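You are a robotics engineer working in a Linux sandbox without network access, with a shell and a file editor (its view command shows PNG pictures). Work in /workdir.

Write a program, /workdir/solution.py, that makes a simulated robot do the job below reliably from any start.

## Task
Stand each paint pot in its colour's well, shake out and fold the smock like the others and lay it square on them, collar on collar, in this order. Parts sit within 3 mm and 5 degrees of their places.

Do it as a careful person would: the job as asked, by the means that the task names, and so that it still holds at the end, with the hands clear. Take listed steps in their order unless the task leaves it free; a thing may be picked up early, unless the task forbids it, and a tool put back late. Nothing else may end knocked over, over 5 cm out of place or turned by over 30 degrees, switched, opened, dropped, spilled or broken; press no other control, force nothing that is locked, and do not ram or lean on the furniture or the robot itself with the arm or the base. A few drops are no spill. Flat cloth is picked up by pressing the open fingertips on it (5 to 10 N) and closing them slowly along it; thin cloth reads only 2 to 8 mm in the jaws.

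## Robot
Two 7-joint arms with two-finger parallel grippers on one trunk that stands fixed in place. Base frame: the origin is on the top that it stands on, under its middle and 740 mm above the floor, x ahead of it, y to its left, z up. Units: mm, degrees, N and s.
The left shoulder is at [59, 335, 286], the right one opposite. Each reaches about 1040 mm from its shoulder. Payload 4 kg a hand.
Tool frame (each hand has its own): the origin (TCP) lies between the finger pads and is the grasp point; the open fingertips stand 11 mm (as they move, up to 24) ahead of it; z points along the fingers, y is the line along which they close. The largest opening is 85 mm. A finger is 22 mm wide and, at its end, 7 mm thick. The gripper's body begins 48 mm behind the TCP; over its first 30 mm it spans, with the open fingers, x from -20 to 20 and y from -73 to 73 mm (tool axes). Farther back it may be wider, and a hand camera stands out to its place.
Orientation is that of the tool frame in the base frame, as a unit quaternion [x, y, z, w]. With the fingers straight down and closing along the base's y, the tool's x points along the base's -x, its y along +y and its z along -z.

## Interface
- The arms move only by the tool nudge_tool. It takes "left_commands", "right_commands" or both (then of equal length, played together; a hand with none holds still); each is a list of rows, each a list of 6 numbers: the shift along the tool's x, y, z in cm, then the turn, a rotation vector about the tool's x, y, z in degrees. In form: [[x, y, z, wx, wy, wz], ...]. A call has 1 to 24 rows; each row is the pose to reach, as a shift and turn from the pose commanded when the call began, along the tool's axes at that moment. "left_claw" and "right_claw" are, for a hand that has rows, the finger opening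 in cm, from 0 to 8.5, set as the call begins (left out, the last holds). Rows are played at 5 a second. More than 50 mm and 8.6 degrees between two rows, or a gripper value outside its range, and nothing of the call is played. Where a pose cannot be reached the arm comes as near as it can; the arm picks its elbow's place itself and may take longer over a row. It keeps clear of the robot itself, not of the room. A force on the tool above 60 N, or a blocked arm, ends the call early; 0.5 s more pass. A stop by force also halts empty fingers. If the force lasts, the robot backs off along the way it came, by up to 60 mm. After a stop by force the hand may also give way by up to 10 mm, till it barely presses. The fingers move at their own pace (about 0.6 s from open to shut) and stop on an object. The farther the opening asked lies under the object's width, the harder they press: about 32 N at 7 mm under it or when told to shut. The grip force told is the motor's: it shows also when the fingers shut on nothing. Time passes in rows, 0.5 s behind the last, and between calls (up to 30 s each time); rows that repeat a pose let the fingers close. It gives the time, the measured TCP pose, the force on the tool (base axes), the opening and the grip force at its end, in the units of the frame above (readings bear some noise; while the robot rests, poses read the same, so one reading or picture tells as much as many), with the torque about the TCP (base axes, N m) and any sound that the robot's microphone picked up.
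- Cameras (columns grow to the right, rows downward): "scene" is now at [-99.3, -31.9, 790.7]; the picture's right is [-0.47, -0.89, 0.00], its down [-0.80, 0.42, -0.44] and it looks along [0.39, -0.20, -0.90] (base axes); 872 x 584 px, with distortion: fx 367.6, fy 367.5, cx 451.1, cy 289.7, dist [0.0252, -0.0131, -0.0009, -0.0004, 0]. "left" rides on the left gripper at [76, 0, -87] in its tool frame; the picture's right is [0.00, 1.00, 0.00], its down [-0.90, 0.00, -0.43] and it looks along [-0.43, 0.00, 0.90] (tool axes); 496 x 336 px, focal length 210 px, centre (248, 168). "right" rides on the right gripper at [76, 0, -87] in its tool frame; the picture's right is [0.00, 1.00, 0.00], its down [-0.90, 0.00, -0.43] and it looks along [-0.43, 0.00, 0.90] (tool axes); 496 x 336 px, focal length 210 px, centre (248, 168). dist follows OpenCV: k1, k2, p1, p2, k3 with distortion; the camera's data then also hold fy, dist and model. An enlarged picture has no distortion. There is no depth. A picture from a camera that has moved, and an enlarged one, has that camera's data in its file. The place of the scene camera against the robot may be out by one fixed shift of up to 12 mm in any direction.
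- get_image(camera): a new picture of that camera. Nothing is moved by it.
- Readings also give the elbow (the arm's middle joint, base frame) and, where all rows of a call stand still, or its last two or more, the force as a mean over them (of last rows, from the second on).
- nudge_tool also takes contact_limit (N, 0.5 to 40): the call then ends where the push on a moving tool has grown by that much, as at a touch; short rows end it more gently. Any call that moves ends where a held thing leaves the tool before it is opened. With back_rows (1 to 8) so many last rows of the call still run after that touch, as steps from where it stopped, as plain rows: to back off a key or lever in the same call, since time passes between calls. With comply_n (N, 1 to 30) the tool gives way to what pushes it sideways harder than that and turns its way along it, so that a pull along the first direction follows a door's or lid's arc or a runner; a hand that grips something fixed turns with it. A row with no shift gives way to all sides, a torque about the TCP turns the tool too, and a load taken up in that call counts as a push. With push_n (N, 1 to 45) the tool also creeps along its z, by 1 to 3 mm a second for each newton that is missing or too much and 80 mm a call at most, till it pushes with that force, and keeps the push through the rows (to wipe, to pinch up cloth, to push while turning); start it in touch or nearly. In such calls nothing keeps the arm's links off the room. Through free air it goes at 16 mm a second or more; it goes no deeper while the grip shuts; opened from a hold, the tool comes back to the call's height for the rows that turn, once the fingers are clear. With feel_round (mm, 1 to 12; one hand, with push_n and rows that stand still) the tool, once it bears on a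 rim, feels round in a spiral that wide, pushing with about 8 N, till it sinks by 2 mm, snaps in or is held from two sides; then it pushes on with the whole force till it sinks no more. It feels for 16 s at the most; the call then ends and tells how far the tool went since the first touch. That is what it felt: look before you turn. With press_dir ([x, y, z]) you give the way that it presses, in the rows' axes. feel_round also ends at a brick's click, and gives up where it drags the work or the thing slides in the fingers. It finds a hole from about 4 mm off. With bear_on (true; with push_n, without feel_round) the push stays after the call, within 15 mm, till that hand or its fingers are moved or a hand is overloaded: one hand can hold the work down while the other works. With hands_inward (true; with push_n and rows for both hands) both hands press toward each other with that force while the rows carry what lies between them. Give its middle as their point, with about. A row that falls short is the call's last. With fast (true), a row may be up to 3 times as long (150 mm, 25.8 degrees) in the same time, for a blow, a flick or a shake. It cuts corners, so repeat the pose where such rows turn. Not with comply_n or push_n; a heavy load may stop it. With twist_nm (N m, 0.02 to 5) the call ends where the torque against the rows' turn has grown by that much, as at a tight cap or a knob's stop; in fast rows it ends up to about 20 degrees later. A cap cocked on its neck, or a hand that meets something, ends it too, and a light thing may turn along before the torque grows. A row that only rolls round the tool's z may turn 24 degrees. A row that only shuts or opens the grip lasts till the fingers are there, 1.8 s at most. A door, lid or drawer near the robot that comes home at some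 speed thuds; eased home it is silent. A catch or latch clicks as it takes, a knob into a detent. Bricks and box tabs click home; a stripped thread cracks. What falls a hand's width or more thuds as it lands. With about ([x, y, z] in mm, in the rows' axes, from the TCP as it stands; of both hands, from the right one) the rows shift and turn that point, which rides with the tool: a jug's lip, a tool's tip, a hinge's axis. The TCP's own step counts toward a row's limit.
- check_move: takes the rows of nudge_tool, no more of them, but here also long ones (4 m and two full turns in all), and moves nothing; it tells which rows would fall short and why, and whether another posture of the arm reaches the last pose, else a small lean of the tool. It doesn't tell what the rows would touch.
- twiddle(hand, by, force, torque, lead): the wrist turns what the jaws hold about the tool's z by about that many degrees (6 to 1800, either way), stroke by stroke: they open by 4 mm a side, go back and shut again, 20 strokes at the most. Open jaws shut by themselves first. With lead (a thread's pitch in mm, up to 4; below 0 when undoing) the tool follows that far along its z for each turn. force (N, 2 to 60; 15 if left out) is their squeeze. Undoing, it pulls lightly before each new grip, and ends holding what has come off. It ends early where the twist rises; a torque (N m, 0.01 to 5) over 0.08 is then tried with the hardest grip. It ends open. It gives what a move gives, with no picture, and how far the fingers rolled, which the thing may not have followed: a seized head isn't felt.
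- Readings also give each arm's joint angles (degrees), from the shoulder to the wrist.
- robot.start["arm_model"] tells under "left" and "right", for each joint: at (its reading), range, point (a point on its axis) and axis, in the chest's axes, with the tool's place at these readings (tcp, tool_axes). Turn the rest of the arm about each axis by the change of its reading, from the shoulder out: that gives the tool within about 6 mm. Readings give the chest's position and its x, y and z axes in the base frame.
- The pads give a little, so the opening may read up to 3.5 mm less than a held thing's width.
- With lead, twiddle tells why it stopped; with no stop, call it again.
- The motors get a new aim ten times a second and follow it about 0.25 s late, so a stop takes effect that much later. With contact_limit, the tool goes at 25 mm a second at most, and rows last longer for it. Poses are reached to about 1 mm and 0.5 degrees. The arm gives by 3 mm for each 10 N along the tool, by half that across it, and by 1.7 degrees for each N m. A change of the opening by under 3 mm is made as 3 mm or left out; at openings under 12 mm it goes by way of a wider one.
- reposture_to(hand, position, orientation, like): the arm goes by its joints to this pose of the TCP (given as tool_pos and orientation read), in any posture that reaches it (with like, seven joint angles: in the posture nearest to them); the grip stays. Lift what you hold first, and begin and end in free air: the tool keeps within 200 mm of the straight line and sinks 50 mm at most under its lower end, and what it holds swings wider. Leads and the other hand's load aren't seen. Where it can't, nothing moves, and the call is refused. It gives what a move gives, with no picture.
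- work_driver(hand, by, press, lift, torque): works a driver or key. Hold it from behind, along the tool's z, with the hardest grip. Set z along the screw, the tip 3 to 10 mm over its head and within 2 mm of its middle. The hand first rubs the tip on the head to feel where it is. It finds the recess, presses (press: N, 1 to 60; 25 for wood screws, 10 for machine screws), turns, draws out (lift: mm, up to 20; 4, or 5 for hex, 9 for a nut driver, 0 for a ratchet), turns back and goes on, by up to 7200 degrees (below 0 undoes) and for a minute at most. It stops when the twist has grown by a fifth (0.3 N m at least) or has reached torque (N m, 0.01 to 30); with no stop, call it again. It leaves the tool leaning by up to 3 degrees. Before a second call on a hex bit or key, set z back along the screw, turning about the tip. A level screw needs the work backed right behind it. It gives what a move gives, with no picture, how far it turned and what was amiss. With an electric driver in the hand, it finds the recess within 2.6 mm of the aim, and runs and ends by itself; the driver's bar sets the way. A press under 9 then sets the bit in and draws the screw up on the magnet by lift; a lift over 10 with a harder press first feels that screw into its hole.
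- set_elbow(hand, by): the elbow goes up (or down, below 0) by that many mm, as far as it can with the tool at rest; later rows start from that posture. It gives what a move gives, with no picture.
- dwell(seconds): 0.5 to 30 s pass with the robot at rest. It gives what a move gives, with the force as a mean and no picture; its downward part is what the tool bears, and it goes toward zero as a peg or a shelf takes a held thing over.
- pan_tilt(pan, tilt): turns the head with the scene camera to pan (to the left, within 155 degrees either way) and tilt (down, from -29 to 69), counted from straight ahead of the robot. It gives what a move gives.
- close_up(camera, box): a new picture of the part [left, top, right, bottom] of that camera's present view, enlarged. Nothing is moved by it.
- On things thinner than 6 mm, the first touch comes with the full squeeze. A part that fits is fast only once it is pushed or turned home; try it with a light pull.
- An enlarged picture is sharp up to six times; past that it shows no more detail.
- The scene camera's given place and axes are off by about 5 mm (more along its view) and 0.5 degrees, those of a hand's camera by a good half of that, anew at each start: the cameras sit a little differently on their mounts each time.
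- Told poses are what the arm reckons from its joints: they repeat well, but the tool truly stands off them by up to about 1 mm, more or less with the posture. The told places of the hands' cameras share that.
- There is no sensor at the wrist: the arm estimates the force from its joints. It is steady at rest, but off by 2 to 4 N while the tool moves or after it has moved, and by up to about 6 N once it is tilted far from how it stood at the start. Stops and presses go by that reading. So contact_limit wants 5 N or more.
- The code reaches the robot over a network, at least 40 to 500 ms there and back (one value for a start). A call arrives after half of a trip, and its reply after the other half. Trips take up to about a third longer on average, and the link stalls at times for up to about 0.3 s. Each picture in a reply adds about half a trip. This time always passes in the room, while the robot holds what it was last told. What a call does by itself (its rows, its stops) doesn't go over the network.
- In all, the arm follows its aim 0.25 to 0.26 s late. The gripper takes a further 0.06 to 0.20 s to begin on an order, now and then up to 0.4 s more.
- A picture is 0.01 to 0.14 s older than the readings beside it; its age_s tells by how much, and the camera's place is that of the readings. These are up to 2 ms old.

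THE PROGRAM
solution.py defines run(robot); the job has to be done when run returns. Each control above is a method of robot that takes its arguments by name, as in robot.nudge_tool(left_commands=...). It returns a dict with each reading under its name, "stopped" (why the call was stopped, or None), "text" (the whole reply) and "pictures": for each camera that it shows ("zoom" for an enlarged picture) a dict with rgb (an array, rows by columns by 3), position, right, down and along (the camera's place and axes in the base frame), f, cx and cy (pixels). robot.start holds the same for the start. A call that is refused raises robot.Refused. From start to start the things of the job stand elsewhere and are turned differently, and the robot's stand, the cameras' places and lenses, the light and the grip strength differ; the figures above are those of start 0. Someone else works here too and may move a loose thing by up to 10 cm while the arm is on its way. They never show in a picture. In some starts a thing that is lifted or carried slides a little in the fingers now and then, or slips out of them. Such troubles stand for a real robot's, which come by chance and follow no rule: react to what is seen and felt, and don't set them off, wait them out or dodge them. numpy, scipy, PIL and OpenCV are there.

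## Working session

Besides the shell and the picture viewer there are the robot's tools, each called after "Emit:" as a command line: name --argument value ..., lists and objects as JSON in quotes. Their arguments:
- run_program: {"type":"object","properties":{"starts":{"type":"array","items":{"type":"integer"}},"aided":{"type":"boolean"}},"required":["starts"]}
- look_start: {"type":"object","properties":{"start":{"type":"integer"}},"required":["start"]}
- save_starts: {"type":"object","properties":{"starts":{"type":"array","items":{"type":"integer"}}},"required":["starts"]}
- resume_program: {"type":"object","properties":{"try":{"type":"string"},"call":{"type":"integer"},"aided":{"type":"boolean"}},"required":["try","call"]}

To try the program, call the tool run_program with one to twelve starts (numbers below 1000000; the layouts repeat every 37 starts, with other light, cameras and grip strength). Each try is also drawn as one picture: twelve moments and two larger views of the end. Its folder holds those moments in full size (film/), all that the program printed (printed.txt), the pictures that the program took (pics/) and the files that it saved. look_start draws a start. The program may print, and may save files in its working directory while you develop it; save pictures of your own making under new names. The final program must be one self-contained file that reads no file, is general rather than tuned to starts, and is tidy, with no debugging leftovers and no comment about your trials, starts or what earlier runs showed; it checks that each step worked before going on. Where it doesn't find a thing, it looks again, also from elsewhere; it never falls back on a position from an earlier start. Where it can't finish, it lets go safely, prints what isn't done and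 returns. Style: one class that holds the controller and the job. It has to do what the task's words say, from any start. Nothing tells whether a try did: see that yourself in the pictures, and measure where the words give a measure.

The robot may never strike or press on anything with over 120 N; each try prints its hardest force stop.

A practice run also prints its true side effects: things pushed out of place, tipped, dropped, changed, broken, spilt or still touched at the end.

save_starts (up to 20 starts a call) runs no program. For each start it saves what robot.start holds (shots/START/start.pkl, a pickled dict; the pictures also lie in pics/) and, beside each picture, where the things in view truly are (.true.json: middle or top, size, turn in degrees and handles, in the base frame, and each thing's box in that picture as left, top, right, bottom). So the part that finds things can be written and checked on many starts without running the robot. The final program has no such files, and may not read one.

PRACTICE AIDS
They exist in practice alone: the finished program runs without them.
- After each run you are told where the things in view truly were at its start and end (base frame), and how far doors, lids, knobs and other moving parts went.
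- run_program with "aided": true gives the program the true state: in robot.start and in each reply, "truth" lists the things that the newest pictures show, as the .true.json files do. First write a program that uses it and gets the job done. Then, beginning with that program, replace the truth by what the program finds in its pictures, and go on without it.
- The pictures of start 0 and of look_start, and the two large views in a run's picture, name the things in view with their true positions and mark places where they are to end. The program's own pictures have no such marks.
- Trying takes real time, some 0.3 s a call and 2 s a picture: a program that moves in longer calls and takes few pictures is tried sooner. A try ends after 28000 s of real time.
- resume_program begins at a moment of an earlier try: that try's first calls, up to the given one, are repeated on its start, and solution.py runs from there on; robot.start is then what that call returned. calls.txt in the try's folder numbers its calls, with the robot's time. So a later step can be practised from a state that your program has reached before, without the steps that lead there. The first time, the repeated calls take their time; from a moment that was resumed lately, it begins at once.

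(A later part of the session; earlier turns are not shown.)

View /workdir/dev/v.jpg

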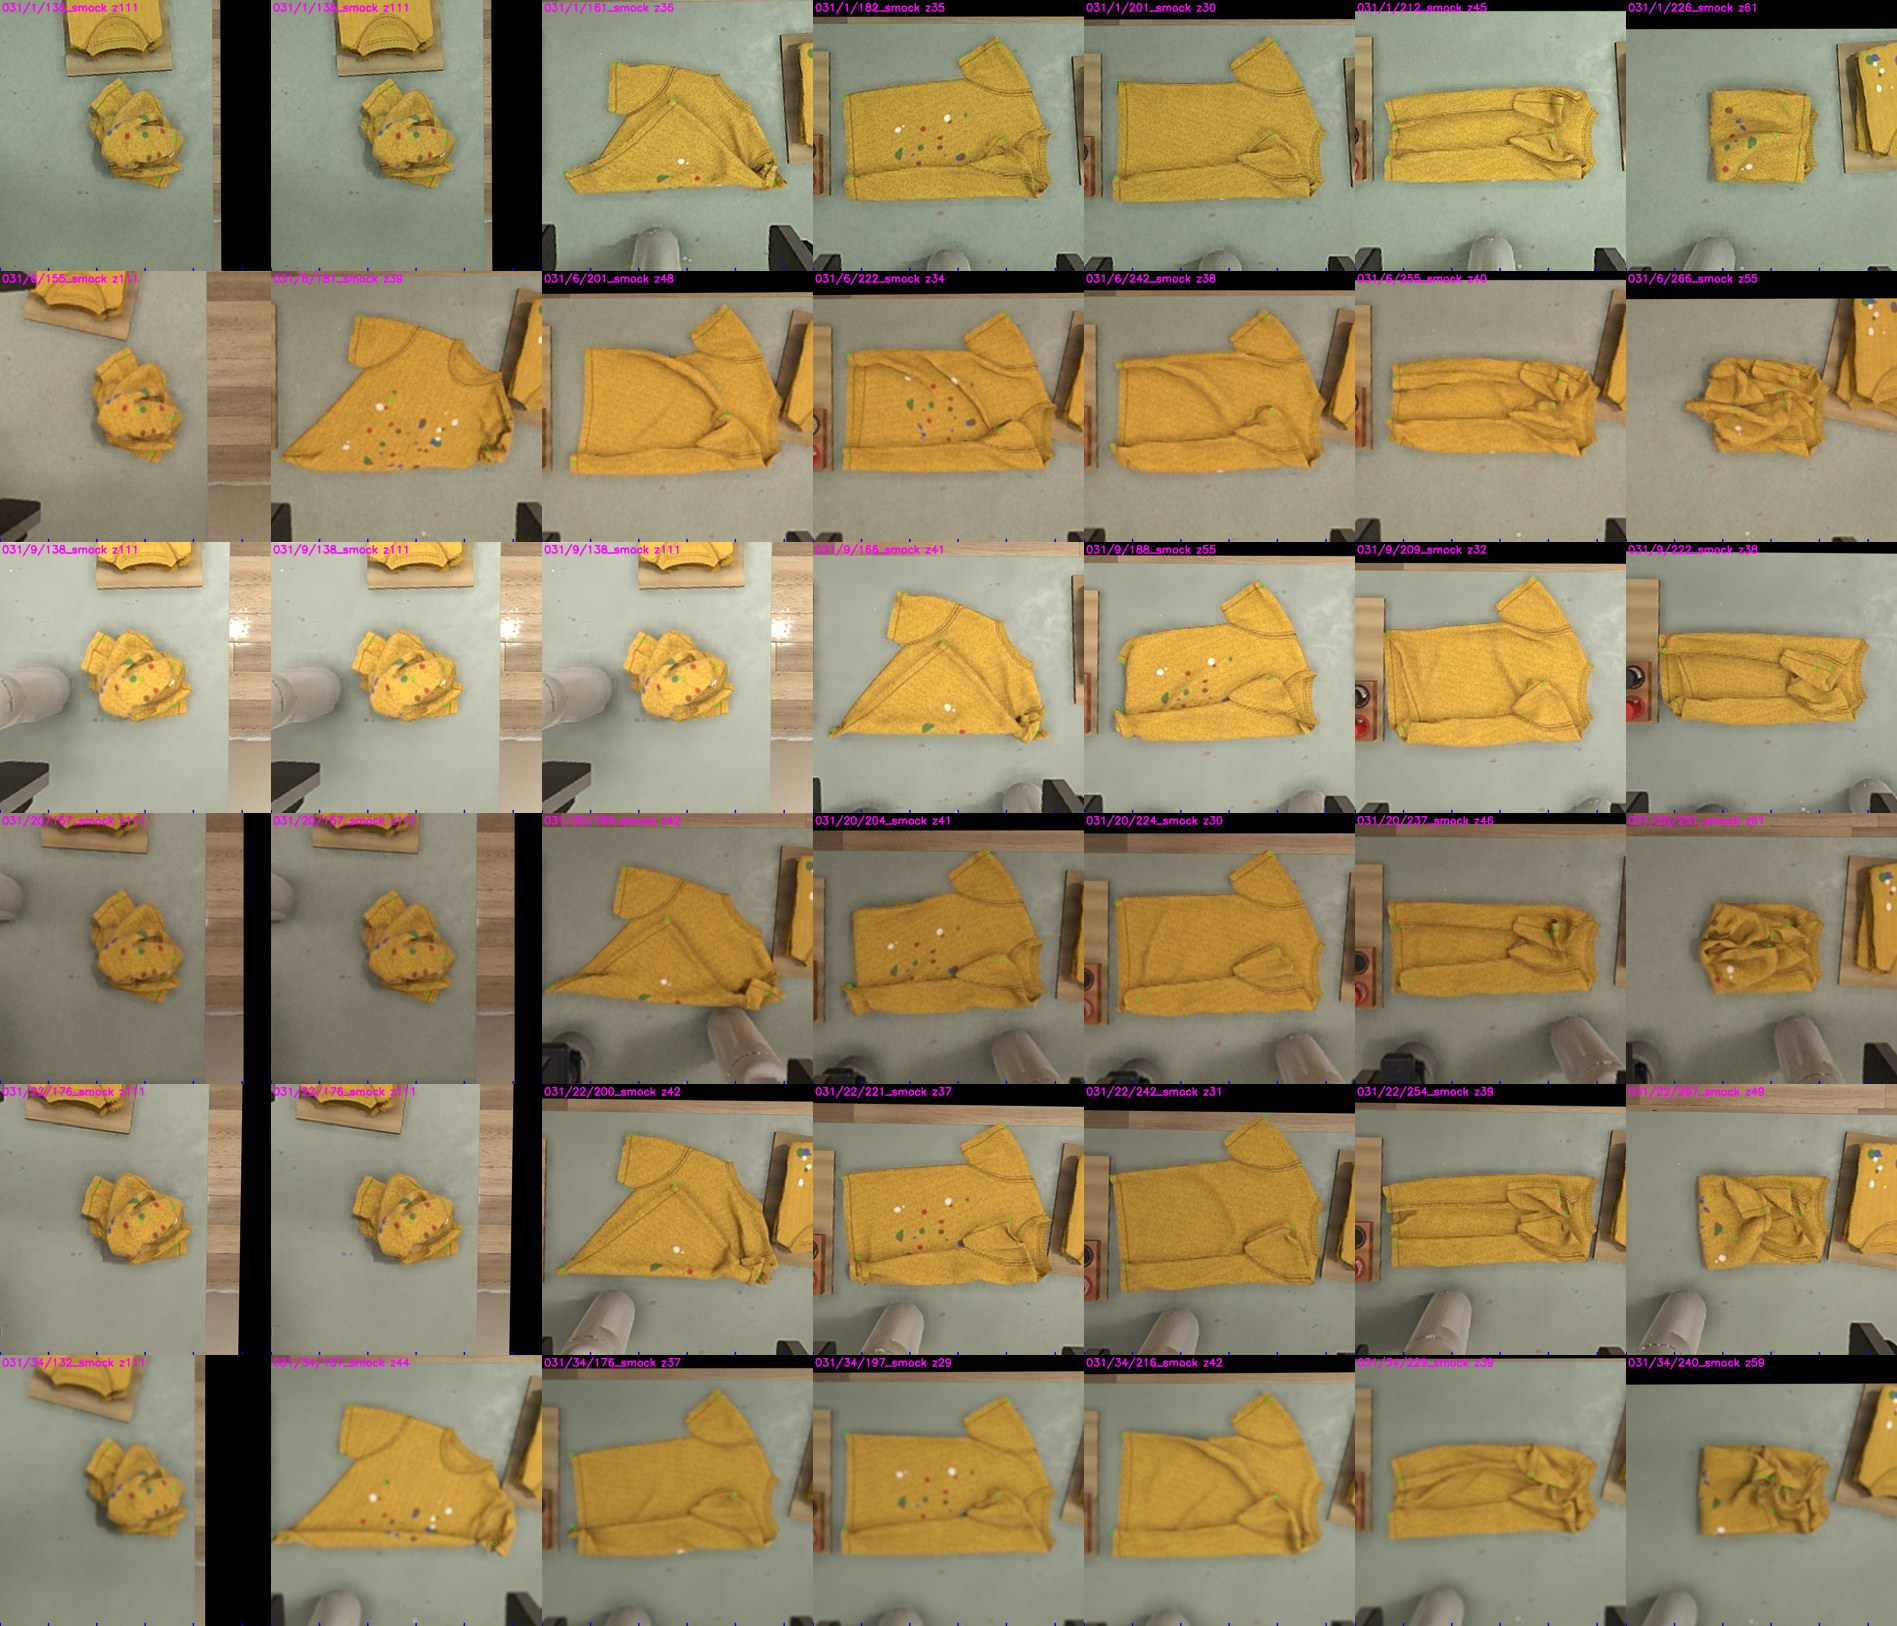

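```bash
cd /workdir; for d in runs/02[2-9]_* runs/03[01]_*; do echo -n "$d: "; grep -a "pots" $d/printed.txt | tr '\n' ' '; echo -n " routes=$(grep -c 'NOTE route' $d/log.txt 2>/dev/null) "; grep -a "thud" $d/log.txt 2>/dev/null | wc -l; done
```

```text
runs/022_start0:  routes= 0
runs/022_start10:  routes= 0
runs/022_start11:  routes= 0
runs/022_start4:  routes= 0
runs/022_start6:  routes= 0
runs/022_start8:  routes= 0
runs/023_start0: pots False  routes=7 0
runs/023_start1: pots False  routes=6 0
runs/023_start4: pots False  routes=11 0
runs/023_start6: pots False  routes=0 0
runs/024_start0: pots False  routes=6 0
runs/024_start1: pots True  routes=7 0
runs/024_start4: pots True  routes=9 0
runs/024_start6: pots False  routes=11 0
runs/025_start0: pots True  routes=13 0
runs/025_start10: pots True  routes=12 0
runs/025_start13: pots True  routes=6 0
runs/025_start24: pots True  routes=12 0
runs/025_start6: pots True  routes=9 0
runs/025_start8: pots True  routes=11 0
runs/026_start0: pots True  routes=7 0
runs/026_start10: pots True  routes=7 0
runs/026_start13: pots True  routes=6 0
runs/026_start17: pots True  routes=7 0
runs/026_start24:     print('pots', j.stand_pots())   File "solution.py", line 794, in stand_pots     self.look_for_pots()   File "solution.py", line 736, in look_for_pots  routes=1 0
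runs/026_start28: pots True  routes=7 0
runs/026_start30: pots True  routes=5 0
runs/026_start8: pots False  routes=14 0
runs/027_start24: pots True  routes=7 0
runs/027_start8: pots True  routes=6 0
runs/028_start1: pots True  routes=6 0
runs/028_start20: pots True  routes=6 0
runs/028_start22: pots False  routes=16 0
runs/028_start34: pots True  routes=5 0
runs/028_start6: pots True  routes=6 0
runs/028_start9: pots True  routes=5 0
runs/029_start20: pots True  routes=6 0
runs/029_start22: pots True  routes=8 0
runs/029_start6: pots True  routes=5 0
runs/029_start9: pots True  routes=5 0
runs/030_start20:  routes=0 0
runs/031_start1: pots True  routes=5 0
runs/031_start20: pots False  routes=6 0
runs/031_start22: pots False  routes=8 0
runs/031_start34: pots True  routes=5 0
runs/031_start6: pots True  routes=6 0
runs/031_start9: pots True  routes=5 0
```

```bash
cd /workdir; for r in 031_start20 031_start22; do echo "=== $r"; grep -an "NOTE route\|NOTE seat\|NOTE held\|NOTE rim\|NOTE pot\|left the\|slip\|SHORT\|NOTE pile" runs/$r/log.txt | cut -c1-230 | sed '/NOTE pile/q'; done
```

```text
=== 031_start20
97:NOTE pot orange [315.8 164.4  55. ] 0.78 [316.9 169.3   4.1 338.8] 0.34
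98:NOTE route orange 3.4712686885966577 right [array([316.8, 166.2,  36.2,  60. ,   5. ,   8.7]), array([219.8, 224.4,  44.7,  75. ,   2.6,   9.7]), 38, True]
113:NOTE held orange [-0.2  0. ] 0.55
120:   SHORT {'right': array([219.8, 224.6,  38.7,  75. ,   2.6,   9.7])}
121:NOTE seat orange [-0.5  0.6 -0.5  0.2 -0.   0.2]
130:NOTE seated orange [1.2 0.8 1.8] 0.63
135:NOTE pot green [315.8  96.3  55. ] 0.8 [309.9  97.7   5.2 261. ] 0.35
136:NOTE route green 5.3740378580382755 right [array([316.8,  98.1,  36.2,  60. ,   5. ,   8.7]), array([157.7, 224.4,  44.7, 135. ,  -7.1,   7.1]), 38, True]
151:NOTE held green [-1.3  0. ] 0.69
158:   SHORT {'right': array([157.5, 225.4,  38.7, 135. ,  -7.1,   7.1])}
159:NOTE seat green [ 0.4  0.2  0.3 -0.2  0.3 -0. ]
168:NOTE seated green [-0.5  1.2  1. ] 0.54
173:NOTE pot red [339.9 243.4  55. ] 0.82 [341.4 246.9  16.1   2.6] 0.37
174:NOTE route red 0.2085168181377346 right [array([339.9, 243.4,  36. ,  60. ,   0. ,   0. ]), array([158.5, 106.8,  44.5,  75. ,   0. ,   0. ]), 38, True]
189:NOTE held red [-0.5 -0.3] 0.69
196:   SHORT {'right': array([159.6, 107.2,  38.8,  75. ,   0. ,   0. ])}
197:NOTE seat red [ 0.   0.4 -0.8  0.   0.3 -0.2]
206:NOTE seated red [ 1.3 -0.5 -1.2] 0.69
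211:NOTE pot black [407.8 240.3  54.5] 0.93 [411.6 243.6  19.8 102.4] 0.38
212:NOTE route black 0.8795766933320834 right [array([407.8, 240.3,  36. ,  60. ,   0. ,   0. ]), array([218.6, 106.2,  44.5,  45. ,   0. ,   0. ]), 38, True]
250:NOTE pot blue [469.5 120.1  28.8] 0.52 [461.8 120.6  18.5  -4.1] 0.76
257:NOTE pot blue [469.7 120.7  23.5] 0.55 [462.6 120.   21.3  -3.2] 0.76
258:NOTE route blue 13.184147415562025 left [array([467.7, 119.7,  11.9,  -3.2, -34.9,   1.9]), array([ 330.1, -122.1,   27.6,  315. ,   38.9,  -38.9]), 38, False]
273:   SHORT {'left': array([ 330.1, -122.1,   21.6,  315. ,   38.9,  -38.9])}
282:NOTE pot blue [ 324.  -120.8   48.5] 0.76 [ 320.8 -117.9   11.4   84.9] 0.3
283:NOTE route blue 6.694738330907345 left [array([ 321.9, -117.3,   27.7,  300. ,  -10. ,   17.3]), array([156.7, 168.2,  45.2, 300. , -10. ,  17.3]), 38, True]
298:NOTE held blue [-2.3  2.7] 0.52
305:   SHORT {'left': array([158.7, 164.6,  36.5, 300. , -10. ,  17.3])}
306:NOTE seat blue [  -0.4   -0.1    0.  -360.     0.2    0.2]
315:NOTE seated blue [-0.8 -3.2  1.5] 0.82
322:NOTE pile [ 304.1 -534.8  176.6] (np.float64(59.48389143405768), np.float64(-412.5690160022523), np.float64(326.90327432554466))
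=== 031_start22
92:NOTE pot orange [278.7 -96.1  55.2] 0.8 [276.1 -92.9  23.4 179.2] 0.35
93:NOTE route orange 0.15296481949595964 right [array([278.7, -96.1,  36. ,  45. ,   0. ,   0. ]), array([217.4, -25.8,  44.5,  60. ,   0. ,   0. ]), 38, True]
108:NOTE held orange [-0.  0.] 0.5
115:   SHORT {'right': array([216.8, -24.8,  38.5,  60. ,   0. ,   0. ])}
116:NOTE seat orange [-0.1  0.  -0.7  0.   0.1  0.2]
125:NOTE seated orange [-3.3  1.  -3.8] 0.66
133:NOTE pot green [ 346.  -154.1   55.5] 0.75 [ 347.8 -148.7   35.4  279.8] 0.31
134:NOTE route green 0.9644211793407956 right [array([ 346. , -154.1,   36. ,   30. ,    0. ,    0. ]), array([157.4, -24.4,  44.5,  45. ,   0. ,   0. ]), 38, True]
155:NOTE pot green [367.6 -69.6  55. ] 0.76 [373.8 -68.3   6.1 287.6] 0.3
156:NOTE route green 1.0688357418223802 right [array([367.6, -69.6,  36. ,  45. ,   0. ,   0. ]), array([157.4, -24.4,  44.5,  45. ,   0. ,   0. ]), 38, True]
171:NOTE held green [-0.5  0. ] 0.36
178:   SHORT {'right': array([155.8, -23.9,  38.5,  45. ,   0. ,   0. ])}
179:NOTE rim green [-0.4  0.3  8.2  0.3  0.2  0.4]
182:NOTE seat green [ 0.9 -0.9 -0.1  0.1  0.5 -0. ]
191:NOTE seated green [-2.8  2.  -1.5] 0.74
196:NOTE pot red [350.4  70.4  33. ] 0.58 [349.3  62.4  17.2  83.2] 0.83
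197:NOTE route red 12.433144735248154 right [array([349.9,  67.5,  11.9,  83.2,  -4.1, -34.8]), array([360. , 170.5,  27.6,  60. ,  27.5,  47.6]), 38, False]
212:   SHORT {'right': array([360. , 170.5,  21.6,  60. ,  27.5,  47.6])}
221:NOTE pot red [355.9 167.5  45.2] 0.92 [361.8 170.5  -7.4 109.3] 0.41
222:NOTE route red 3.4429989856798473 right [array([354.8, 165.6,  27.2,  60. ,  -5. ,  -8.7]), array([ 154.2, -142.5,   44.7,   60. ,   -5. ,   -8.7]), 38, True]
237:NOTE held red [ 1.8 -0.8] 0.83
244:   SHORT {'right': array([ 154.5, -144. ,   39.5,   60. ,   -5. ,   -8.7])}
245:NOTE seat red [ 0.4  0.8  6.9 -0.1 -0.1  0. ]
254:NOTE seated red [-3.7 -0.3 -1.5] 0.75
259:NOTE pot blue [ 464.3 -110.9   51.5] 0.43 [ 462.4 -114.1   19.1    5.2] 0.79
260:NOTE route blue 12.263292869937327 right [array([ 467.5, -113.6,   11.9,    5.2,  -34.9,   -3.2]), array([360.3, 170.7,  27.6,  60. ,  27.5,  47.6]), 38, False]
275:   SHORT {'right': array([360.3, 170.7,  21.6,  60. ,  27.5,  47.6])}
284:NOTE pot blue [356.7 168.8  46. ] 0.83 [363.2 172.4  -8.1 289.1] 0.37
285:NOTE route blue 0.23326365469008484 right [array([356.7, 168.8,  27. ,  60. ,   0. ,   0. ]), array([156.3, -82.6,  44.5,  75. ,   0. ,   0. ]), 38, True]
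300:NOTE held blue [ 1.5 -0.2] 0.32
307:   SHORT {'right': array([155.2, -82.2,  38.5,  75. ,   0. ,   0. ])}
308:NOTE seat blue [ 0.6 -0.  -1.4 -0.2 -0.  -0.2]
317:NOTE seated blue [-3.1  0.3 -2.2] 0.83
322:NOTE pot black [462.2 -18.3  64.8] 0.56 [463.6 -22.9  18.5   0.4] 0.88
323:NOTE route black 12.619421875559894 right [array([468.7, -22.9,  11.9,   0.4, -35. ,  -0.2]), array([360.2, 170.8,  27.6,  60. ,  27.5,  47.6]), 38, False]
330:[154] nudge_tool  real=1.1/178 t=203.1 stopped in row 4 (right hand): the held thing left the tool; the commanded pose is now the measured one 
332:   SHORT {'right': array([468.7, -22.9, 105. ,   0.4, -35. ,  -0.2])}
361:NOTE pile [ 303.1 -753.9  171.9] (np.float64(-187.7308002722836), np.float64(-621.5680225970679), np.float64(329.66134869283246))
```

```bash
cd /workdir; for r in 026_start8 028_start22; do echo "=== $r"; grep -an "NOTE route\|NOTE seated\|left the\|slip\|SHORT\|NOTE pile" runs/$r/log.txt | cut -c1-230 | sed '/NOTE pile/q'; done; diff <(sed -n '/def take_pot/,/def stand_pots/p' runs/031_start22/solution.py 2>/dev/null) <(sed -n '/def take_pot/,/def stand_pots/p' src/c_pots.py) | head
```

```text
=== 026_start8
94:NOTE route orange 0.20622808718843733 right [array([292.7, -64.2,  36. ,  45. ,   0. ,   0. ]), array([218. , -27.5,  44.5,  60. ,   0. ,   0. ]), 38, True]
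116:   SHORT {'right': array([219.3, -26.3,  38.5,  60. ,   0. ,   0. ])}
126:NOTE seated orange [ 1.2 -1.4 -1.5] 0.62
132:NOTE route green 1.050581926700274 right [array([ 315.8, -154.3,   36. ,   30. ,    0. ,    0. ]), array([157.7, -27.9,  44.5,  45. ,   0. ,   0. ]), 38, True]
154:   SHORT {'right': array([160. , -26.9,  38.5,  45. ,   0. ,   0. ])}
164:NOTE seated green [ 0.9 -1.7 -2. ] 0.72
170:NOTE route red 3.4131325002238433 right [array([282.6,  71.7,  27.2,  60. ,  -5. ,  -8.7]), array([ 157.7, -146.5,   44.7,   60. ,   -5. ,   -8.7]), 38, True]
194:   SHORT {'right': array([ 158. , -145.3,   38.7,   60. ,   -5. ,   -8.7])}
204:NOTE seated red [ 1.  -1.8 -0.2] 0.72
210:NOTE route black 3.485015379957806 right [array([379.3, -22.8,  36.2,  45. ,  -7.1,  -7.1]), array([ 217.8, -145.7,   44.7,   45. ,   -7.1,   -7.1]), 38, True]
232:   SHORT {'right': array([ 218.5, -144.2,   38.6,   45. ,   -7.1,   -7.1])}
242:NOTE seated black [ 0.1 -1.3 -1.5] 0.82
248:NOTE route blue 12.465268441180621 right [array([ 467.2, -118.2,   11.9,   -2.8,  -35. ,    1.7]), array([362.5, 167.5,  27.6,  60. ,  27.5,  47.6]), 38, False]
263:   SHORT {'right': array([362.5, 167.5,  21.6,  60. ,  27.5,  47.6])}
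273:NOTE route blue 0.2810769354295455 right [array([360. , 160.4,  27. ,  60. ,   0. ,   0. ]), array([158.2, -86.4,  44.5,  75. ,   0. ,   0. ]), 38, True]
280:[128] nudge_tool  real=1.0/200 t=189.9 stopped in row 4 (right hand): the held thing left the tool; the commanded pose is now the measured one 
282:   SHORT {'right': array([360. , 160.4, 105. ,  60. ,   0. ,   0. ])}
295:NOTE route blue 42.66447750684308 right [array([334. , 192.2,  11.7, 402.4,   0. ,   0. ]), array([322.5, 159. ,  11.7, 421.8,   0. ,   0. ]), 45, False]
310:   SHORT {'right': array([322.5, 159. ,   5.7, 421.8,   0. ,   0. ])}
320:NOTE route blue 42.02685790115729 right [array([323.7, 158.5,  11.7, 422.4,   0. ,   0. ]), array([322.5, 159. ,  11.7, 421.8,   0. ,   0. ]), 45, False]
335:   SHORT {'right': array([322.5, 159. ,   5.7, 421.8,   0. ,   0. ])}
345:NOTE route blue 42.02151614079208 right [array([324.3, 159.1,  11.7, 422.2,   0. ,   0. ]), array([322.5, 159. ,  11.7, 421.8,   0. ,   0. ]), 45, False]
360:   SHORT {'right': array([322.5, 159. ,   5.7, 421.8,   0. ,   0. ])}
370:NOTE route blue 42.021456828475074 right [array([324.5, 159.5,  11.7, 422.2,   0. ,   0. ]), array([322.5, 159. ,  11.7, 421.8,   0. ,   0. ]), 45, False]
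385:   SHORT {'right': array([322.5, 159. ,   5.7, 421.8,   0. ,   0. ])}
395:NOTE route blue 42.014789249436404 right [array([323.8, 158.4,  11.7, 422.1,   0. ,   0. ]), array([322.5, 159. ,  11.7, 421.8,   0. ,   0. ]), 45, False]
410:   SHORT {'right': array([322.5, 159. ,   5.7, 421.8,   0. ,   0. ])}
420:NOTE route blue 42.02775675413184 right [array([323.9, 158.3,  11.7, 422.4,   0. ,   0. ]), array([322.5, 159. ,  11.7, 421.8,   0. ,   0. ]), 45, False]
435:   SHORT {'right': array([322.5, 159. ,   5.7, 421.8,   0. ,   0. ])}
445:NOTE route blue 42.02859249325924 right [array([324.7, 159.4,  11.7, 422.4,   0. ,   0. ]), array([322.5, 159. ,  11.7, 421.8,   0. ,   0. ]), 45, False]
460:   SHORT {'right': array([322.5, 159. ,   5.7, 421.8,   0. ,   0. ])}
470:NOTE route blue 42.02733213802267 right [array([323.7, 158.2,  11.7, 422.4,   0. ,   0. ]), array([322.5, 159. ,  11.7, 421.8,   0. ,   0. ]), 45, False]
485:   SHORT {'right': array([322.5, 159. ,   5.7, 421.8,   0. ,   0. ])}
=== 028_start22
92:NOTE route orange 0.15947031729864988 right [array([279.1, -96. ,  36. ,  45. ,   0. ,   0. ]), array([216.2, -25.1,  44.5,  60. ,   0. ,   0. ]), 38, True]
114:   SHORT {'right': array([216.8, -25.2,  39.9,  60. ,   0. ,   0. ])}
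124:NOTE seated orange [-2.9 -0.4 -3. ] 0.65
133:NOTE route green 0.9689530647837349 right [array([ 346.3, -154.2,   36. ,   30. ,    0. ,    0. ]), array([156.2, -24.9,  44.5,  45. ,   0. ,   0. ]), 38, True]
155:   SHORT {'right': array([155.2, -24.9,  38.5,  45. ,   0. ,   0. ])}
165:NOTE seated green [-1.7  1.2 -0.2] 0.72
171:NOTE route red 12.45570837024647 right [array([349.6,  67.6,  11.9,  84.2,  -3.5, -34.8]), array([360.2, 170.6,  27.6,  60. ,  27.5,  47.6]), 38, False]
186:   SHORT {'right': array([360.2, 170.6,  21.6,  60. ,  27.5,  47.6])}
196:NOTE route red 3.434474273552079 right [array([355.2, 166.5,  27.2,  60. ,  -5. ,  -8.7]), array([ 155.3, -142.9,   44.7,   60. ,   -5. ,   -8.7]), 38, True]
220:   SHORT {'right': array([ 153.6, -143.5,   39.6,   60. ,   -5. ,   -8.7])}
230:NOTE seated red [-0.8 -1.5 -0.5] 0.73
236:NOTE route blue 12.231730606198864 right [array([ 467.6, -113.4,   11.9,    6.6,  -34.8,   -4. ]), array([360.3, 170.9,  27.6,  60. ,  27.5,  47.6]), 38, False]
251:   SHORT {'right': array([360.3, 170.9,  21.6,  60. ,  27.5,  47.6])}
261:NOTE route blue 0.23371218948883077 right [array([356. , 167.8,  27. ,  60. ,   0. ,   0. ]), array([156.2, -83.1,  44.5,  75. ,   0. ,   0. ]), 38, True]
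283:   SHORT {'right': array([154.9, -82.5,  38.5,  75. ,   0. ,   0. ])}
293:NOTE seated blue [-1.2  0.1 -1. ] 0.83
299:NOTE route black 12.590769642663114 right [array([468.9, -22.2,  11.9,   1.5, -35. ,  -0.9]), array([360. , 171.1,  27.6,  60. ,  27.5,  47.6]), 38, False]
306:[141] nudge_tool  real=1.0/185 t=185.3 stopped in row 4 (right hand): the held thing left the tool; the commanded pose is now the measured one 
308:   SHORT {'right': array([468.9, -22.2, 105. ,   1.5, -35. ,  -0.9])}
321:NOTE route black 13.117021653364814 right [array([469.9,  25.7,  11.9,  96.4,   3.9, -34.8]), array([360. , 171.1,  27.6,  60. ,  27.5,  47.6]), 38, False]
324:   SHORT {'right': array([467.1,  51.3,  48.7,  96.4,   3.9, -34.8])}
327:   SHORT {'right': array([469.9,  25.7,  31.9,  96.4,   3.9, -34.8])}
332:   SHORT {'right': array([450.8,  49.6, 141.9,  83.2,   3.6, -25.6])}
341:NOTE route black 13.117421420159417 right [array([470. ,  25.5,  11.9,  96.4,   3.9, -34.8]), array([360. , 171.1,  27.6,  60. ,  27.5,  47.6]), 38, False]
344:   SHORT {'right': array([467.1,  51.1,  48.7,  96.4,   3.9, -34.8])}
347:   SHORT {'right': array([470. ,  25.5,  31.9,  96.4,   3.9, -34.8])}
352:   SHORT {'right': array([450.5,  49.2, 140.4,  83. ,   3.9, -25.5])}
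361:NOTE route black 13.11748191569094 right [array([470.1,  25.6,  11.9,  96.4,   3.9, -34.8]), array([360. , 171.1,  27.6,  60. ,  27.5,  47.6]), 38, False]
364:   SHORT {'right': array([467.2,  51.2,  48.7,  96.4,   3.9, -34.8])}
367:   SHORT {'right': array([470.1,  25.6,  31.9,  96.4,   3.9, -34.8])}
372:   SHORT {'right': array([450.6,  49.1, 140.2,  82.3,   3.6, -25.2])}
381:NOTE route black 13.12235647811442 right [array([470.1,  25.6,  11.9,  96.6,   4. , -34.8]), array([360. , 171.1,  27.6,  60. ,  27.5,  47.6]), 38, False]
384:   SHORT {'right': array([467.1,  51.2,  48.7,  96.6,   4. , -34.8])}
387:   SHORT {'right': array([470.1,  25.6,  31.9,  96.6,   4. , -34.8])}
392:   SHORT {'right': array([450.5,  50.1, 141.4,  83.2,   4. , -25.7])}
401:NOTE route black 13.122714987106155 right [array([470.1,  25.4,  11.9,  96.6,   4. , -34.8]), array([360. , 171.1,  27.6,  60. ,  27.5,  47.6]), 38, False]
404:   SHORT {'right': array([467.2,  51.1,  48.7,  96.6,   4. , -34.8])}
407:   SHORT {'right': array([470.1,  25.4,  31.9,  96.6,   4. , -34.8])}
412:   SHORT {'right': array([449.8,  50.2, 140.5,  83.5,   4.4, -25.7])}
421:NOTE route black 13.118100032745264 right [array([470.2,  25.4,  11.9,  96.4,   3.9, -34.8]), array([360. , 171.1,  27.6,  60. ,  27.5,  47.6]), 38, False]
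424:   SHORT {'right': array([467.4,  51.1,  48.7,  96.4,   3.9, -34.8])}
427:   SHORT {'right': array([470.2,  25.4,  31.9,  96.4,   3.9, -34.8])}
432:   SHORT {'right': array([450.3,  49.9, 141.5,  82.8,   3.7, -25.5])}
441:NOTE route black 13.117927888601338 right [array([470.4,  25.7,  11.9,  96.4,   3.9, -34.8]), array([360. , 171.1,  27.6,  60. ,  27.5,  47.6]), 38, False]
444:   SHORT {'right': array([467.5,  51.4,  48.7,  96.4,   3.9, -34.8])}
447:   SHORT {'right': array([470.4,  25.7,  31.9,  96.4,   3.9, -34.8])}
452:   SHORT {'right': array([452.5,  48.7, 142.1,  83.5,   4. , -25.6])}
461:NOTE route black 13.118206566981062 right [array([470.3,  25.5,  11.9,  96.4,   3.9, -34.8]), array([360. , 171.1,  27.6,  60. ,  27.5,  47.6]), 38, False]
464:   SHORT {'right': array([467.4,  51.1,  48.7,  96.4,   3.9, -34.8])}
467:   SHORT {'right': array([470.3,  25.5,  31.9,  96.4,   3.9, -34.8])}
472:   SHORT {'right': array([451.2,  48.8, 141.1,  82.4,   3.7, -25.6])}
481:NOTE route black 13.118283971990321 right [array([470.2,  25.3,  11.9,  96.4,   3.9, -34.8]), array([360. , 171.1,  27.6,  60. ,  27.5,  47.6]), 38, False]
484:   SHORT {'right': array([467.3,  50.9,  48.7,  96.4,   3.9, -34.8])}
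487:   SHORT {'right': array([470.2,  25.3,  31.9,  96.4,   3.9, -34.8])}
492:   SHORT {'right': array([451.5,  49.5, 141. ,  83. ,   3.7, -25.4])}
```

```bash
cd /workdir; sed -n 211,250p runs/031_start20/log.txt | cut -c1-200; echo; sed -n 322,362p runs/031_start22/log.txt | cut -c1-200; echo; sed -n 299,320p runs/028_start22/log.txt | cut -c1-200; echo;  sed -n 273,294p runs/026_start8/log.txt | cut -c1-200; grep -a "left the tool" runs/*/log.txt | cut -c1-140; sed -n 140,152p runs/031_start22/log.txt | cut -c1-200
```

```text
NOTE pot black [407.8 240.3  54.5] 0.93 [411.6 243.6  19.8 102.4] 0.38
NOTE route black 0.8795766933320834 right [array([407.8, 240.3,  36. ,  60. ,   0. ,   0. ]), array([218.6, 106.2,  44.5,  45. ,   0. ,   0. ]), 38, True]
[95] nudge_tool  real=1.4/106 t=128.1  right_claw=5.0
      R n=4 [407.4 240.2  81.6  60.1   0.2  -0.1] w=50.5 F=[-0.4, -0.1, 1.0] q=[64, 60, 14, 46, -12, 76, 7]
[96] nudge_tool  real=1.4/107 t=129.6  
      R n=4 [407.9 240.2  35.   60.1   0.2  -0.1] w=50.5 F=[-0.4, -0.8, 1.5] q=[64, 63, 15, 48, -14, 70, 8]
[97] nudge_tool  real=1.8/109 t=131.5  right_claw=2.9
      R n=2 [407.9 240.3  35.5  60.1   0.2  -0.1] w=37.5 F=[-0.4, -1.0, 1.4] q=[64, 63, 15, 48, -14, 70, 8]
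[98] nudge_tool  real=1.5/111 t=132.7  
      R n=3 [408.4 240.3 105.1  60.1  -0.1   0.2] w=28.4 F=[0.0, 0.2, -1.1] q=[63, 59, 15, 44, -13, 79, 7]
[99] nudge_tool  real=1.1/112 t=134.1  right_claw=5.0
      R n=2 [408.6 240.4 105.1  60.1  -0.1   0.2] w=50.5 F=[-0.1, 0.1, -0.4] q=[63, 59, 15, 44, -13, 79, 7]
[100] nudge_tool  real=1.0/113 t=135.3  
      R n=3 [408.  239.7 145.2  60.1  -0.    0.3] w=50.5 F=[-1.4, -0.8, -0.2] q=[63, 57, 15, 39, -13, 84, 7]
[101] nudge_tool  real=3.6/116 t=139.5  right_claw=8.5
      R n=14 [ 478.2 -328.6  330.5   -0.2   -0.5   -0.1] w=85.3 F=[-1.3, 0.7, 0.2] q=[29, 16, 40, 82, -10, 86, 10]
[102] get_image scene real=1.3/118
[103] nudge_tool  real=1.6/119 t=142.3  left_claw=8.5
      L n=6 [266.6 363.4 407.2   0.2   1.3  -0.5] w=85.3 F=[0.6, -0.8, 1.0] q=[-26, -15, -10, 96, -3, 98, 16]
[104] get_image left real=0.5/120
[105] nudge_tool  real=1.5/121 t=144.4  left_claw=8.5
      L n=6 [480.1 358.3 329.1   3.7  -0.6  -0.4] w=85.3 F=[-1.2, -2.0, 1.8] q=[-16, 16, -17, 80, 4, 85, -4]
[106] nudge_tool  real=1.8/123 t=147.6  right_claw=8.5
      R n=9 [274.4 -36.8 402.1   0.2   5.2  -0.1] w=85.3 F=[-0.4, -0.4, 0.6] q=[68, 4, 11, 80, 4, 92, -56]
[107] get_image right real=0.9/124
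[108] nudge_tool  real=1.7/126 t=150.4  right_claw=8.5
      R n=9 [ 479.5 -331.2  330.2   -0.1    0.3    0.2] w=85.3 F=[-1.6, -0.2, 0.0] q=[29, 16, 41, 82, -11, 85, 11]
[109] nudge_tool  real=2.2/128 t=153.9  right_claw=8.5
      R n=14 [ 94.3 106.7 403.2   0.1   5.   -0.2] w=85.3 F=[-0.8, -1.1, -0.4] q=[90, 18, 1, 64, 5, 99, -88]
[110] get_image right real=0.5/129
[111] nudge_tool  real=2.5/131 t=158.3  right_claw=8.5
      R n=14 [ 478.1 -330.5  327.8   -0.1   -0.2    0.5] w=85.3 F=[-0.6, 0.3, -0.4] q=[30, 17, 42, 82, -11, 86, 12]
[112] nudge_tool  real=2.7/134 t=162.3  right_claw=8.5
      R n=12 [409.2  64.2  95.3  48.8   3.3   3.4] w=85.3 F=[-1.3, -0.3, 0.0] q=[60, 38, 18, 92, -15, 48, 13]
[113] get_image right real=0.5/135
[114] nudge_tool  real=0.5/135 t=163.3  right_claw=8.5
      R n=1 [419.4  70.9  98.2  47.8   3.6   3.6] w=85.3 F=[-1.4, -0.8, -0.3] q=[60, 38, 18, 90, -15, 49, 12]
[115] get_image right real=0.4/136
[116] close_up right real=0.4/136
NOTE pot blue [469.5 120.1  28.8] 0.52 [461.8 120.6  18.5  -4.1] 0.76

NOTE pot black [462.2 -18.3  64.8] 0.56 [463.6 -22.9  18.5   0.4] 0.88
NOTE route black 12.619421875559894 right [array([468.7, -22.9,  11.9,   0.4, -35. ,  -0.2]), array([360.2, 170.8,  27.6,  60. ,  27.5,  47.6]), 38, False]
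[151] nudge_tool  real=2.0/174 t=198.6  right_claw=5.0
      R n=11 [494.9 -23.   48.5   0.6 -35.2  -0.4] w=49.9 F=[-0.4, 1.5, 1.7] q=[30, 72, 14, 36, -26, 106, -21]
[152] nudge_tool  real=1.1/175 t=200.0  
      R n=4 [468.  -22.4  12.2   0.2 -35.    0.2] w=49.9 F=[-0.3, 2.2, 2.5] q=[32, 70, 16, 48, -28, 97, -17]
[153] nudge_tool  real=2.2/177 t=201.9  right_claw=2.9
      R n=2 [468.3 -22.4  12.6   0.2 -35.    0.2] w=37.7 F=[-0.9, 1.7, 2.0] q=[32, 70, 16, 48, -28, 97, -17]
[154] nudge_tool  real=1.1/178 t=203.1 stopped in row 4 (right hand): the held thing left the tool; the commanded pose is now the measured one 
      R n=4 [468.5 -22.8 103.9   0.5 -34.5  -0.6] w=28.9 F=[-0.5, 2.9, 1.1] q=[32, 63, 15, 45, -26, 105, -20]
   SHORT {'right': array([468.7, -22.9, 105. ,   0.4, -35. ,  -0.2])}
[155] nudge_tool  real=0.8/179 t=204.2  right_claw=5.0
      R n=2 [468.1 -23.1 103.8   0.4 -34.8  -0.7] w=49.7 F=[-0.1, 1.9, 0.7] q=[32, 63, 15, 45, -26, 106, -20]
[156] nudge_tool  real=0.7/180 t=205.4  
      R n=3 [491.2 -22.2 137.4   0.8 -32.8   0.6] w=49.7 F=[-0.6, 2.0, 0.4] q=[31, 63, 15, 38, -26, 110, -22]
[157] nudge_tool  real=2.2/182 t=209.2  right_claw=8.5
      R n=12 [ 443.9 -501.3  329.8  -24.2    0.1    0.1] w=85.3 F=[-0.7, 0.7, 0.0] q=[1, 16, 34, 82, -9, 85, 9]
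[158] get_image scene real=1.0/183
[159] nudge_tool  real=2.0/185 t=212.1  left_claw=8.5
      L n=7 [272.4 118.1 403.   -0.1   5.   -0. ] w=85.3 F=[-2.0, -0.3, 0.5] q=[24, -4, -22, 88, 2, 92, -46]
[160] get_image left real=0.4/185
[161] nudge_tool  real=1.7/187 t=215.0  left_claw=8.5
      L n=7 [474.9 275.8 330.2  -7.2   0.    0.1] w=85.3 F=[-1.6, -0.2, -2.8] q=[4, 15, -4, 81, 1, 85, -1]
[162] nudge_tool  real=1.6/189 t=217.7  right_claw=8.5
      R n=7 [ 263.9 -285.1  407.7    0.2    0.9   -1.1] w=85.3 F=[-1.1, 0.0, 0.4] q=[26, -15, 8, 96, 3, 98, -18]
[163] get_image right real=0.4/189
[164] nudge_tool  real=1.5/191 t=220.6  right_claw=8.5
      R n=7 [ 441.5 -502.7  330.7  -24.2    0.2    0.2] w=85.3 F=[-1.2, 0.5, -0.3] q=[2, 16, 37, 82, -10, 86, 10]
[165] nudge_tool  real=2.4/193 t=224.3  right_claw=8.5
      R n=12 [  92.2 -149.   402.7    0.1    4.    -4.1] w=85.3 F=[-0.9, -1.0, 1.3] q=[36, -18, -31, 96, -4, 102, -66]
[166] get_image right real=0.4/194
[167] set_elbow  real=0.8/195 t=225.9  hand=right by=250
      R n=0 [  92.6 -149.9  402.8    0.     4.1   -4.1] w=85.3 F=[-1.1, -0.5, 0.9] q=[52, -16, -22, 96, -1, 101, -73]
[168] nudge_tool  real=2.0/197 t=229.6  right_claw=8.5
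      R n=12 [ 441.7 -501.7  330.8  -24.2    0.3    0.3] w=85.3 F=[-1.1, -0.3, -0.6] q=[15, 19, 57, 82, -16, 87, 17]
[169] nudge_tool  real=2.0/199 t=232.8  right_claw=8.5
      R n=9 [ 261.1 -787.2  444.   -90.    -0.3   -5.2] w=85.3 F=[-1.0, 1.1, -0.4] q=[-37, 32, 68, 46, -32, 111, -4]
[170] get_image right real=0.8/199
[171] close_up right real=0.4/200
NOTE pile [ 303.1 -753.9  171.9] (np.float64(-187.7308002722836), np.float64(-621.5680225970679), np.float64(329.66134869283246))
[172] set_elbow  real=1.3/201 t=235.1  hand=right by=250

NOTE route black 12.590769642663114 right [array([468.9, -22.2,  11.9,   1.5, -35. ,  -0.9]), array([360. , 171.1,  27.6,  60. ,  27.5,  47.6]), 38, False]
[138] nudge_tool  real=1.4/182 t=180.6  right_claw=5.0
      R n=10 [494.4 -20.5  48.8   1.7 -34.9  -1. ] w=49.9 F=[0.4, 1.6, 1.6] q=[30, 72, 13, 36, -25, 106, -20]
[139] nudge_tool  real=0.7/183 t=182.0  
      R n=4 [468.4 -23.2  11.2   1.2 -35.   -0.8] w=49.9 F=[0.1, 0.9, 2.4] q=[32, 70, 13, 47, -25, 97, -18]
[140] nudge_tool  real=1.1/184 t=183.8  right_claw=2.9
      R n=2 [468.4 -23.2  12.3   1.2 -35.   -0.7] w=37.7 F=[0.3, 2.1, 2.9] q=[32, 70, 13, 47, -25, 97, -18]
[141] nudge_tool  real=1.0/185 t=185.3 stopped in row 4 (right hand): the held thing left the tool; the commanded pose is now the measured one 
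      R n=4 [469.1 -21.7 105.    1.6 -35.   -1.2] w=28.9 F=[-0.4, 2.6, 1.4] q=[32, 64, 14, 44, -25, 106, -20]
   SHORT {'right': array([468.9, -22.2, 105. ,   1.5, -35. ,  -0.9])}
[142] nudge_tool  real=0.6/186 t=186.7  right_claw=5.0
      R n=2 [469.1 -21.7 104.7   1.6 -35.   -1.2] w=49.9 F=[-0.5, 1.5, 1.3] q=[32, 64, 14, 44, -25, 106, -20]
[143] nudge_tool  real=0.7/186 t=187.8  
      R n=3 [492.1 -20.5 138.5   1.9 -33.2   0. ] w=49.9 F=[-0.5, 1.1, 0.6] q=[30, 64, 14, 36, -26, 112, -22]
[144] nudge_tool  real=2.1/189 t=190.9  right_claw=8.5
      R n=12 [ 442.7 -503.2  330.4  -24.2   -0.    -0.1] w=85.3 F=[-0.3, -0.9, -0.8] q=[1, 16, 34, 82, -9, 86, 9]
[145] get_image scene real=1.3/190
[146] nudge_tool  real=2.9/193 t=194.7  right_claw=8.5
      R n=14 [410.6 -23.7  97.6  41.2   3.6   3.1] w=85.3 F=[-1.9, -1.0, 2.1] q=[44, 30, 5, 104, -4, 41, 3]
[147] get_image right real=0.5/194
[148] close_up right real=0.5/194
NOTE pot black [471.3  14.2  19.5] 0.54 [470.5  20.6  17.9  96.4] 0.95

NOTE route blue 0.2810769354295455 right [array([360. , 160.4,  27. ,  60. ,   0. ,   0. ]), array([158.2, -86.4,  44.5,  75. ,   0. ,   0. ]), 38, True]
[125] nudge_tool  real=1.1/196 t=184.3  right_claw=5.0
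      R n=4 [360.7 160.   71.4  59.9  -0.2  -0.4] w=50.1 F=[-1.3, 0.1, -0.1] q=[64, 48, 10, 75, -9, 59, 8]
[126] nudge_tool  real=1.1/197 t=186.5  
      R n=4 [359.8 160.2  27.9  59.9   0.3  -0.1] w=50.1 F=[-0.8, -1.0, 0.3] q=[64, 51, 10, 77, -9, 53, 8]
[127] nudge_tool  real=1.7/199 t=188.4  right_claw=2.9
      R n=2 [359.7 160.2  28.   59.9   0.3  -0.1] w=37.6 F=[-1.1, -1.0, 0.5] q=[64, 51, 10, 77, -9, 53, 8]
[128] nudge_tool  real=1.0/200 t=189.9 stopped in row 4 (right hand): the held thing left the tool; the commanded pose is now the measured one 
      R n=4 [360.5 161.2 105.3  60.5  -0.3   0.2] w=29.6 F=[-0.1, 0.2, 0.1] q=[63, 45, 10, 73, -8, 63, 8]
   SHORT {'right': array([360. , 160.4, 105. ,  60. ,   0. ,   0. ])}
[129] nudge_tool  real=0.7/200 t=191.2  right_claw=5.0
      R n=2 [360.3 161.3 105.2  60.5  -0.4   0.2] w=50.4 F=[0.1, -0.2, 0.1] q=[63, 45, 10, 73, -8, 63, 8]
[130] nudge_tool  real=0.8/201 t=192.6  
      R n=3 [360.7 161.2 145.8  60.5  -0.4   0.2] w=50.4 F=[-0.7, 0.0, 0.2] q=[63, 42, 10, 70, -7, 68, 7]
[131] nudge_tool  real=2.3/203 t=196.7  right_claw=8.5
      R n=16 [ 439.6 -507.5  328.5  -24.8    0.1    0.4] w=85.2 F=[-1.8, 1.2, -0.5] q=[8, 18, 47, 82, -13, 86, 14]
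[132] get_image scene real=1.5/205
[133] nudge_tool  real=2.5/208 t=201.5  right_claw=8.5
      R n=17 [297.7 132.6  93.7  63.1   2.4   4. ] w=85.2 F=[-0.5, 0.3, 1.4] q=[67, 36, 7, 93, -5, 46, 4]
[134] get_image right real=0.6/208
[135] close_up right real=0.5/209
NOTE pot blue [333.4 195.9  51. ] 0.41 [334.  192.2  20.4 132.4] 0.73
runs/023_start4/log.txt:[43] nudge_tool  real=1.3/51 t=60.1 stopped in row 7 (right hand): the held thing left the tool; the commanded pose 
runs/023_start4/log.txt:[68] nudge_tool  real=1.2/76 t=89.8 stopped in row 3 (right hand): the held thing left the tool; the commanded pose 
runs/024_start0/log.txt:[27] nudge_tool  real=1.1/34 t=44.6 stopped in row 4 (right hand): the held thing left the tool; the commanded pose 
runs/025_start24/log.txt:[178] nudge_tool  real=1.2/241 t=228.9 stopped in row 3 (right hand): the held thing left the tool; the commanded p
runs/026_start10/log.txt:[123] nudge_tool  real=2.5/176 t=172.0 stopped in row 11 (left hand): the held thing left the tool; the commanded p
runs/026_start24/log.txt:[43] nudge_tool  real=1.7/85 t=78.5 stopped in row 4 (right hand): the held thing left the tool; the commanded pose
runs/026_start8/log.txt:[128] nudge_tool  real=1.0/200 t=189.9 stopped in row 4 (right hand): the held thing left the tool; the commanded po
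runs/027_start24/log.txt:[134] nudge_tool  real=1.7/161 t=174.8 stopped in row 8 (right hand): the held thing left the tool; the commanded p
runs/028_start22/log.txt:[141] nudge_tool  real=1.0/185 t=185.3 stopped in row 4 (right hand): the held thing left the tool; the commanded p
runs/031_start22/log.txt:[154] nudge_tool  real=1.1/178 t=203.1 stopped in row 4 (right hand): the held thing left the tool; the commanded p
runs/037_start24/log.txt:[27] nudge_tool  real=1.4/45 t=54.4 stopped in row 3 (right hand): the held thing left the tool; the commanded pose
      R n=2 [ 345.7 -154.3   35.6   30.     0.     0. ] w=29.1 F=[-0.1, -0.3, 1.4] q=[29, 29, -3, 126, 3, 25, -5]
[60] nudge_tool  real=1.0/64 t=80.9  right_claw=5.0
      R n=2 [ 345.7 -154.3   35.6   30.     0.     0. ] w=49.9 F=[-0.1, -0.3, 1.5] q=[29, 29, -3, 126, 3, 25, -5]
[61] nudge_tool  real=0.9/65 t=82.8  
      R n=3 [ 345.1 -153.8  104.8   30.     0.     0. ] w=49.9 F=[-1.2, -0.1, -0.3] q=[28, 19, -4, 122, 2, 39, -4]
[62] nudge_tool  real=1.6/67 t=85.6  right_claw=8.5
      R n=11 [ 442.3 -503.   331.   -24.1   -0.    -0.1] w=85.3 F=[0.0, 1.0, 0.5] q=[-9, 15, 21, 81, -5, 85, 6]
[63] get_image scene real=1.6/68
[64] nudge_tool  real=2.2/71 t=89.7  right_claw=8.5
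      R n=12 [ 333.  -113.6   97.3   38.2    4.1    3.2] w=85.3 F=[-0.4, 0.2, 1.0] q=[34, 19, -5, 125, 4, 31, -4]
[65] get_image right real=0.4/71
[66] nudge_tool  real=0.7/72 t=91.0  right_claw=8.5
      R n=3 [ 316.  -111.1   98.3   40.6    3.6    3.1] w=85.3 F=[-1.6, 0.6, 1.4] q=[35, 18, -6, 127, 4, 31, -4]
```

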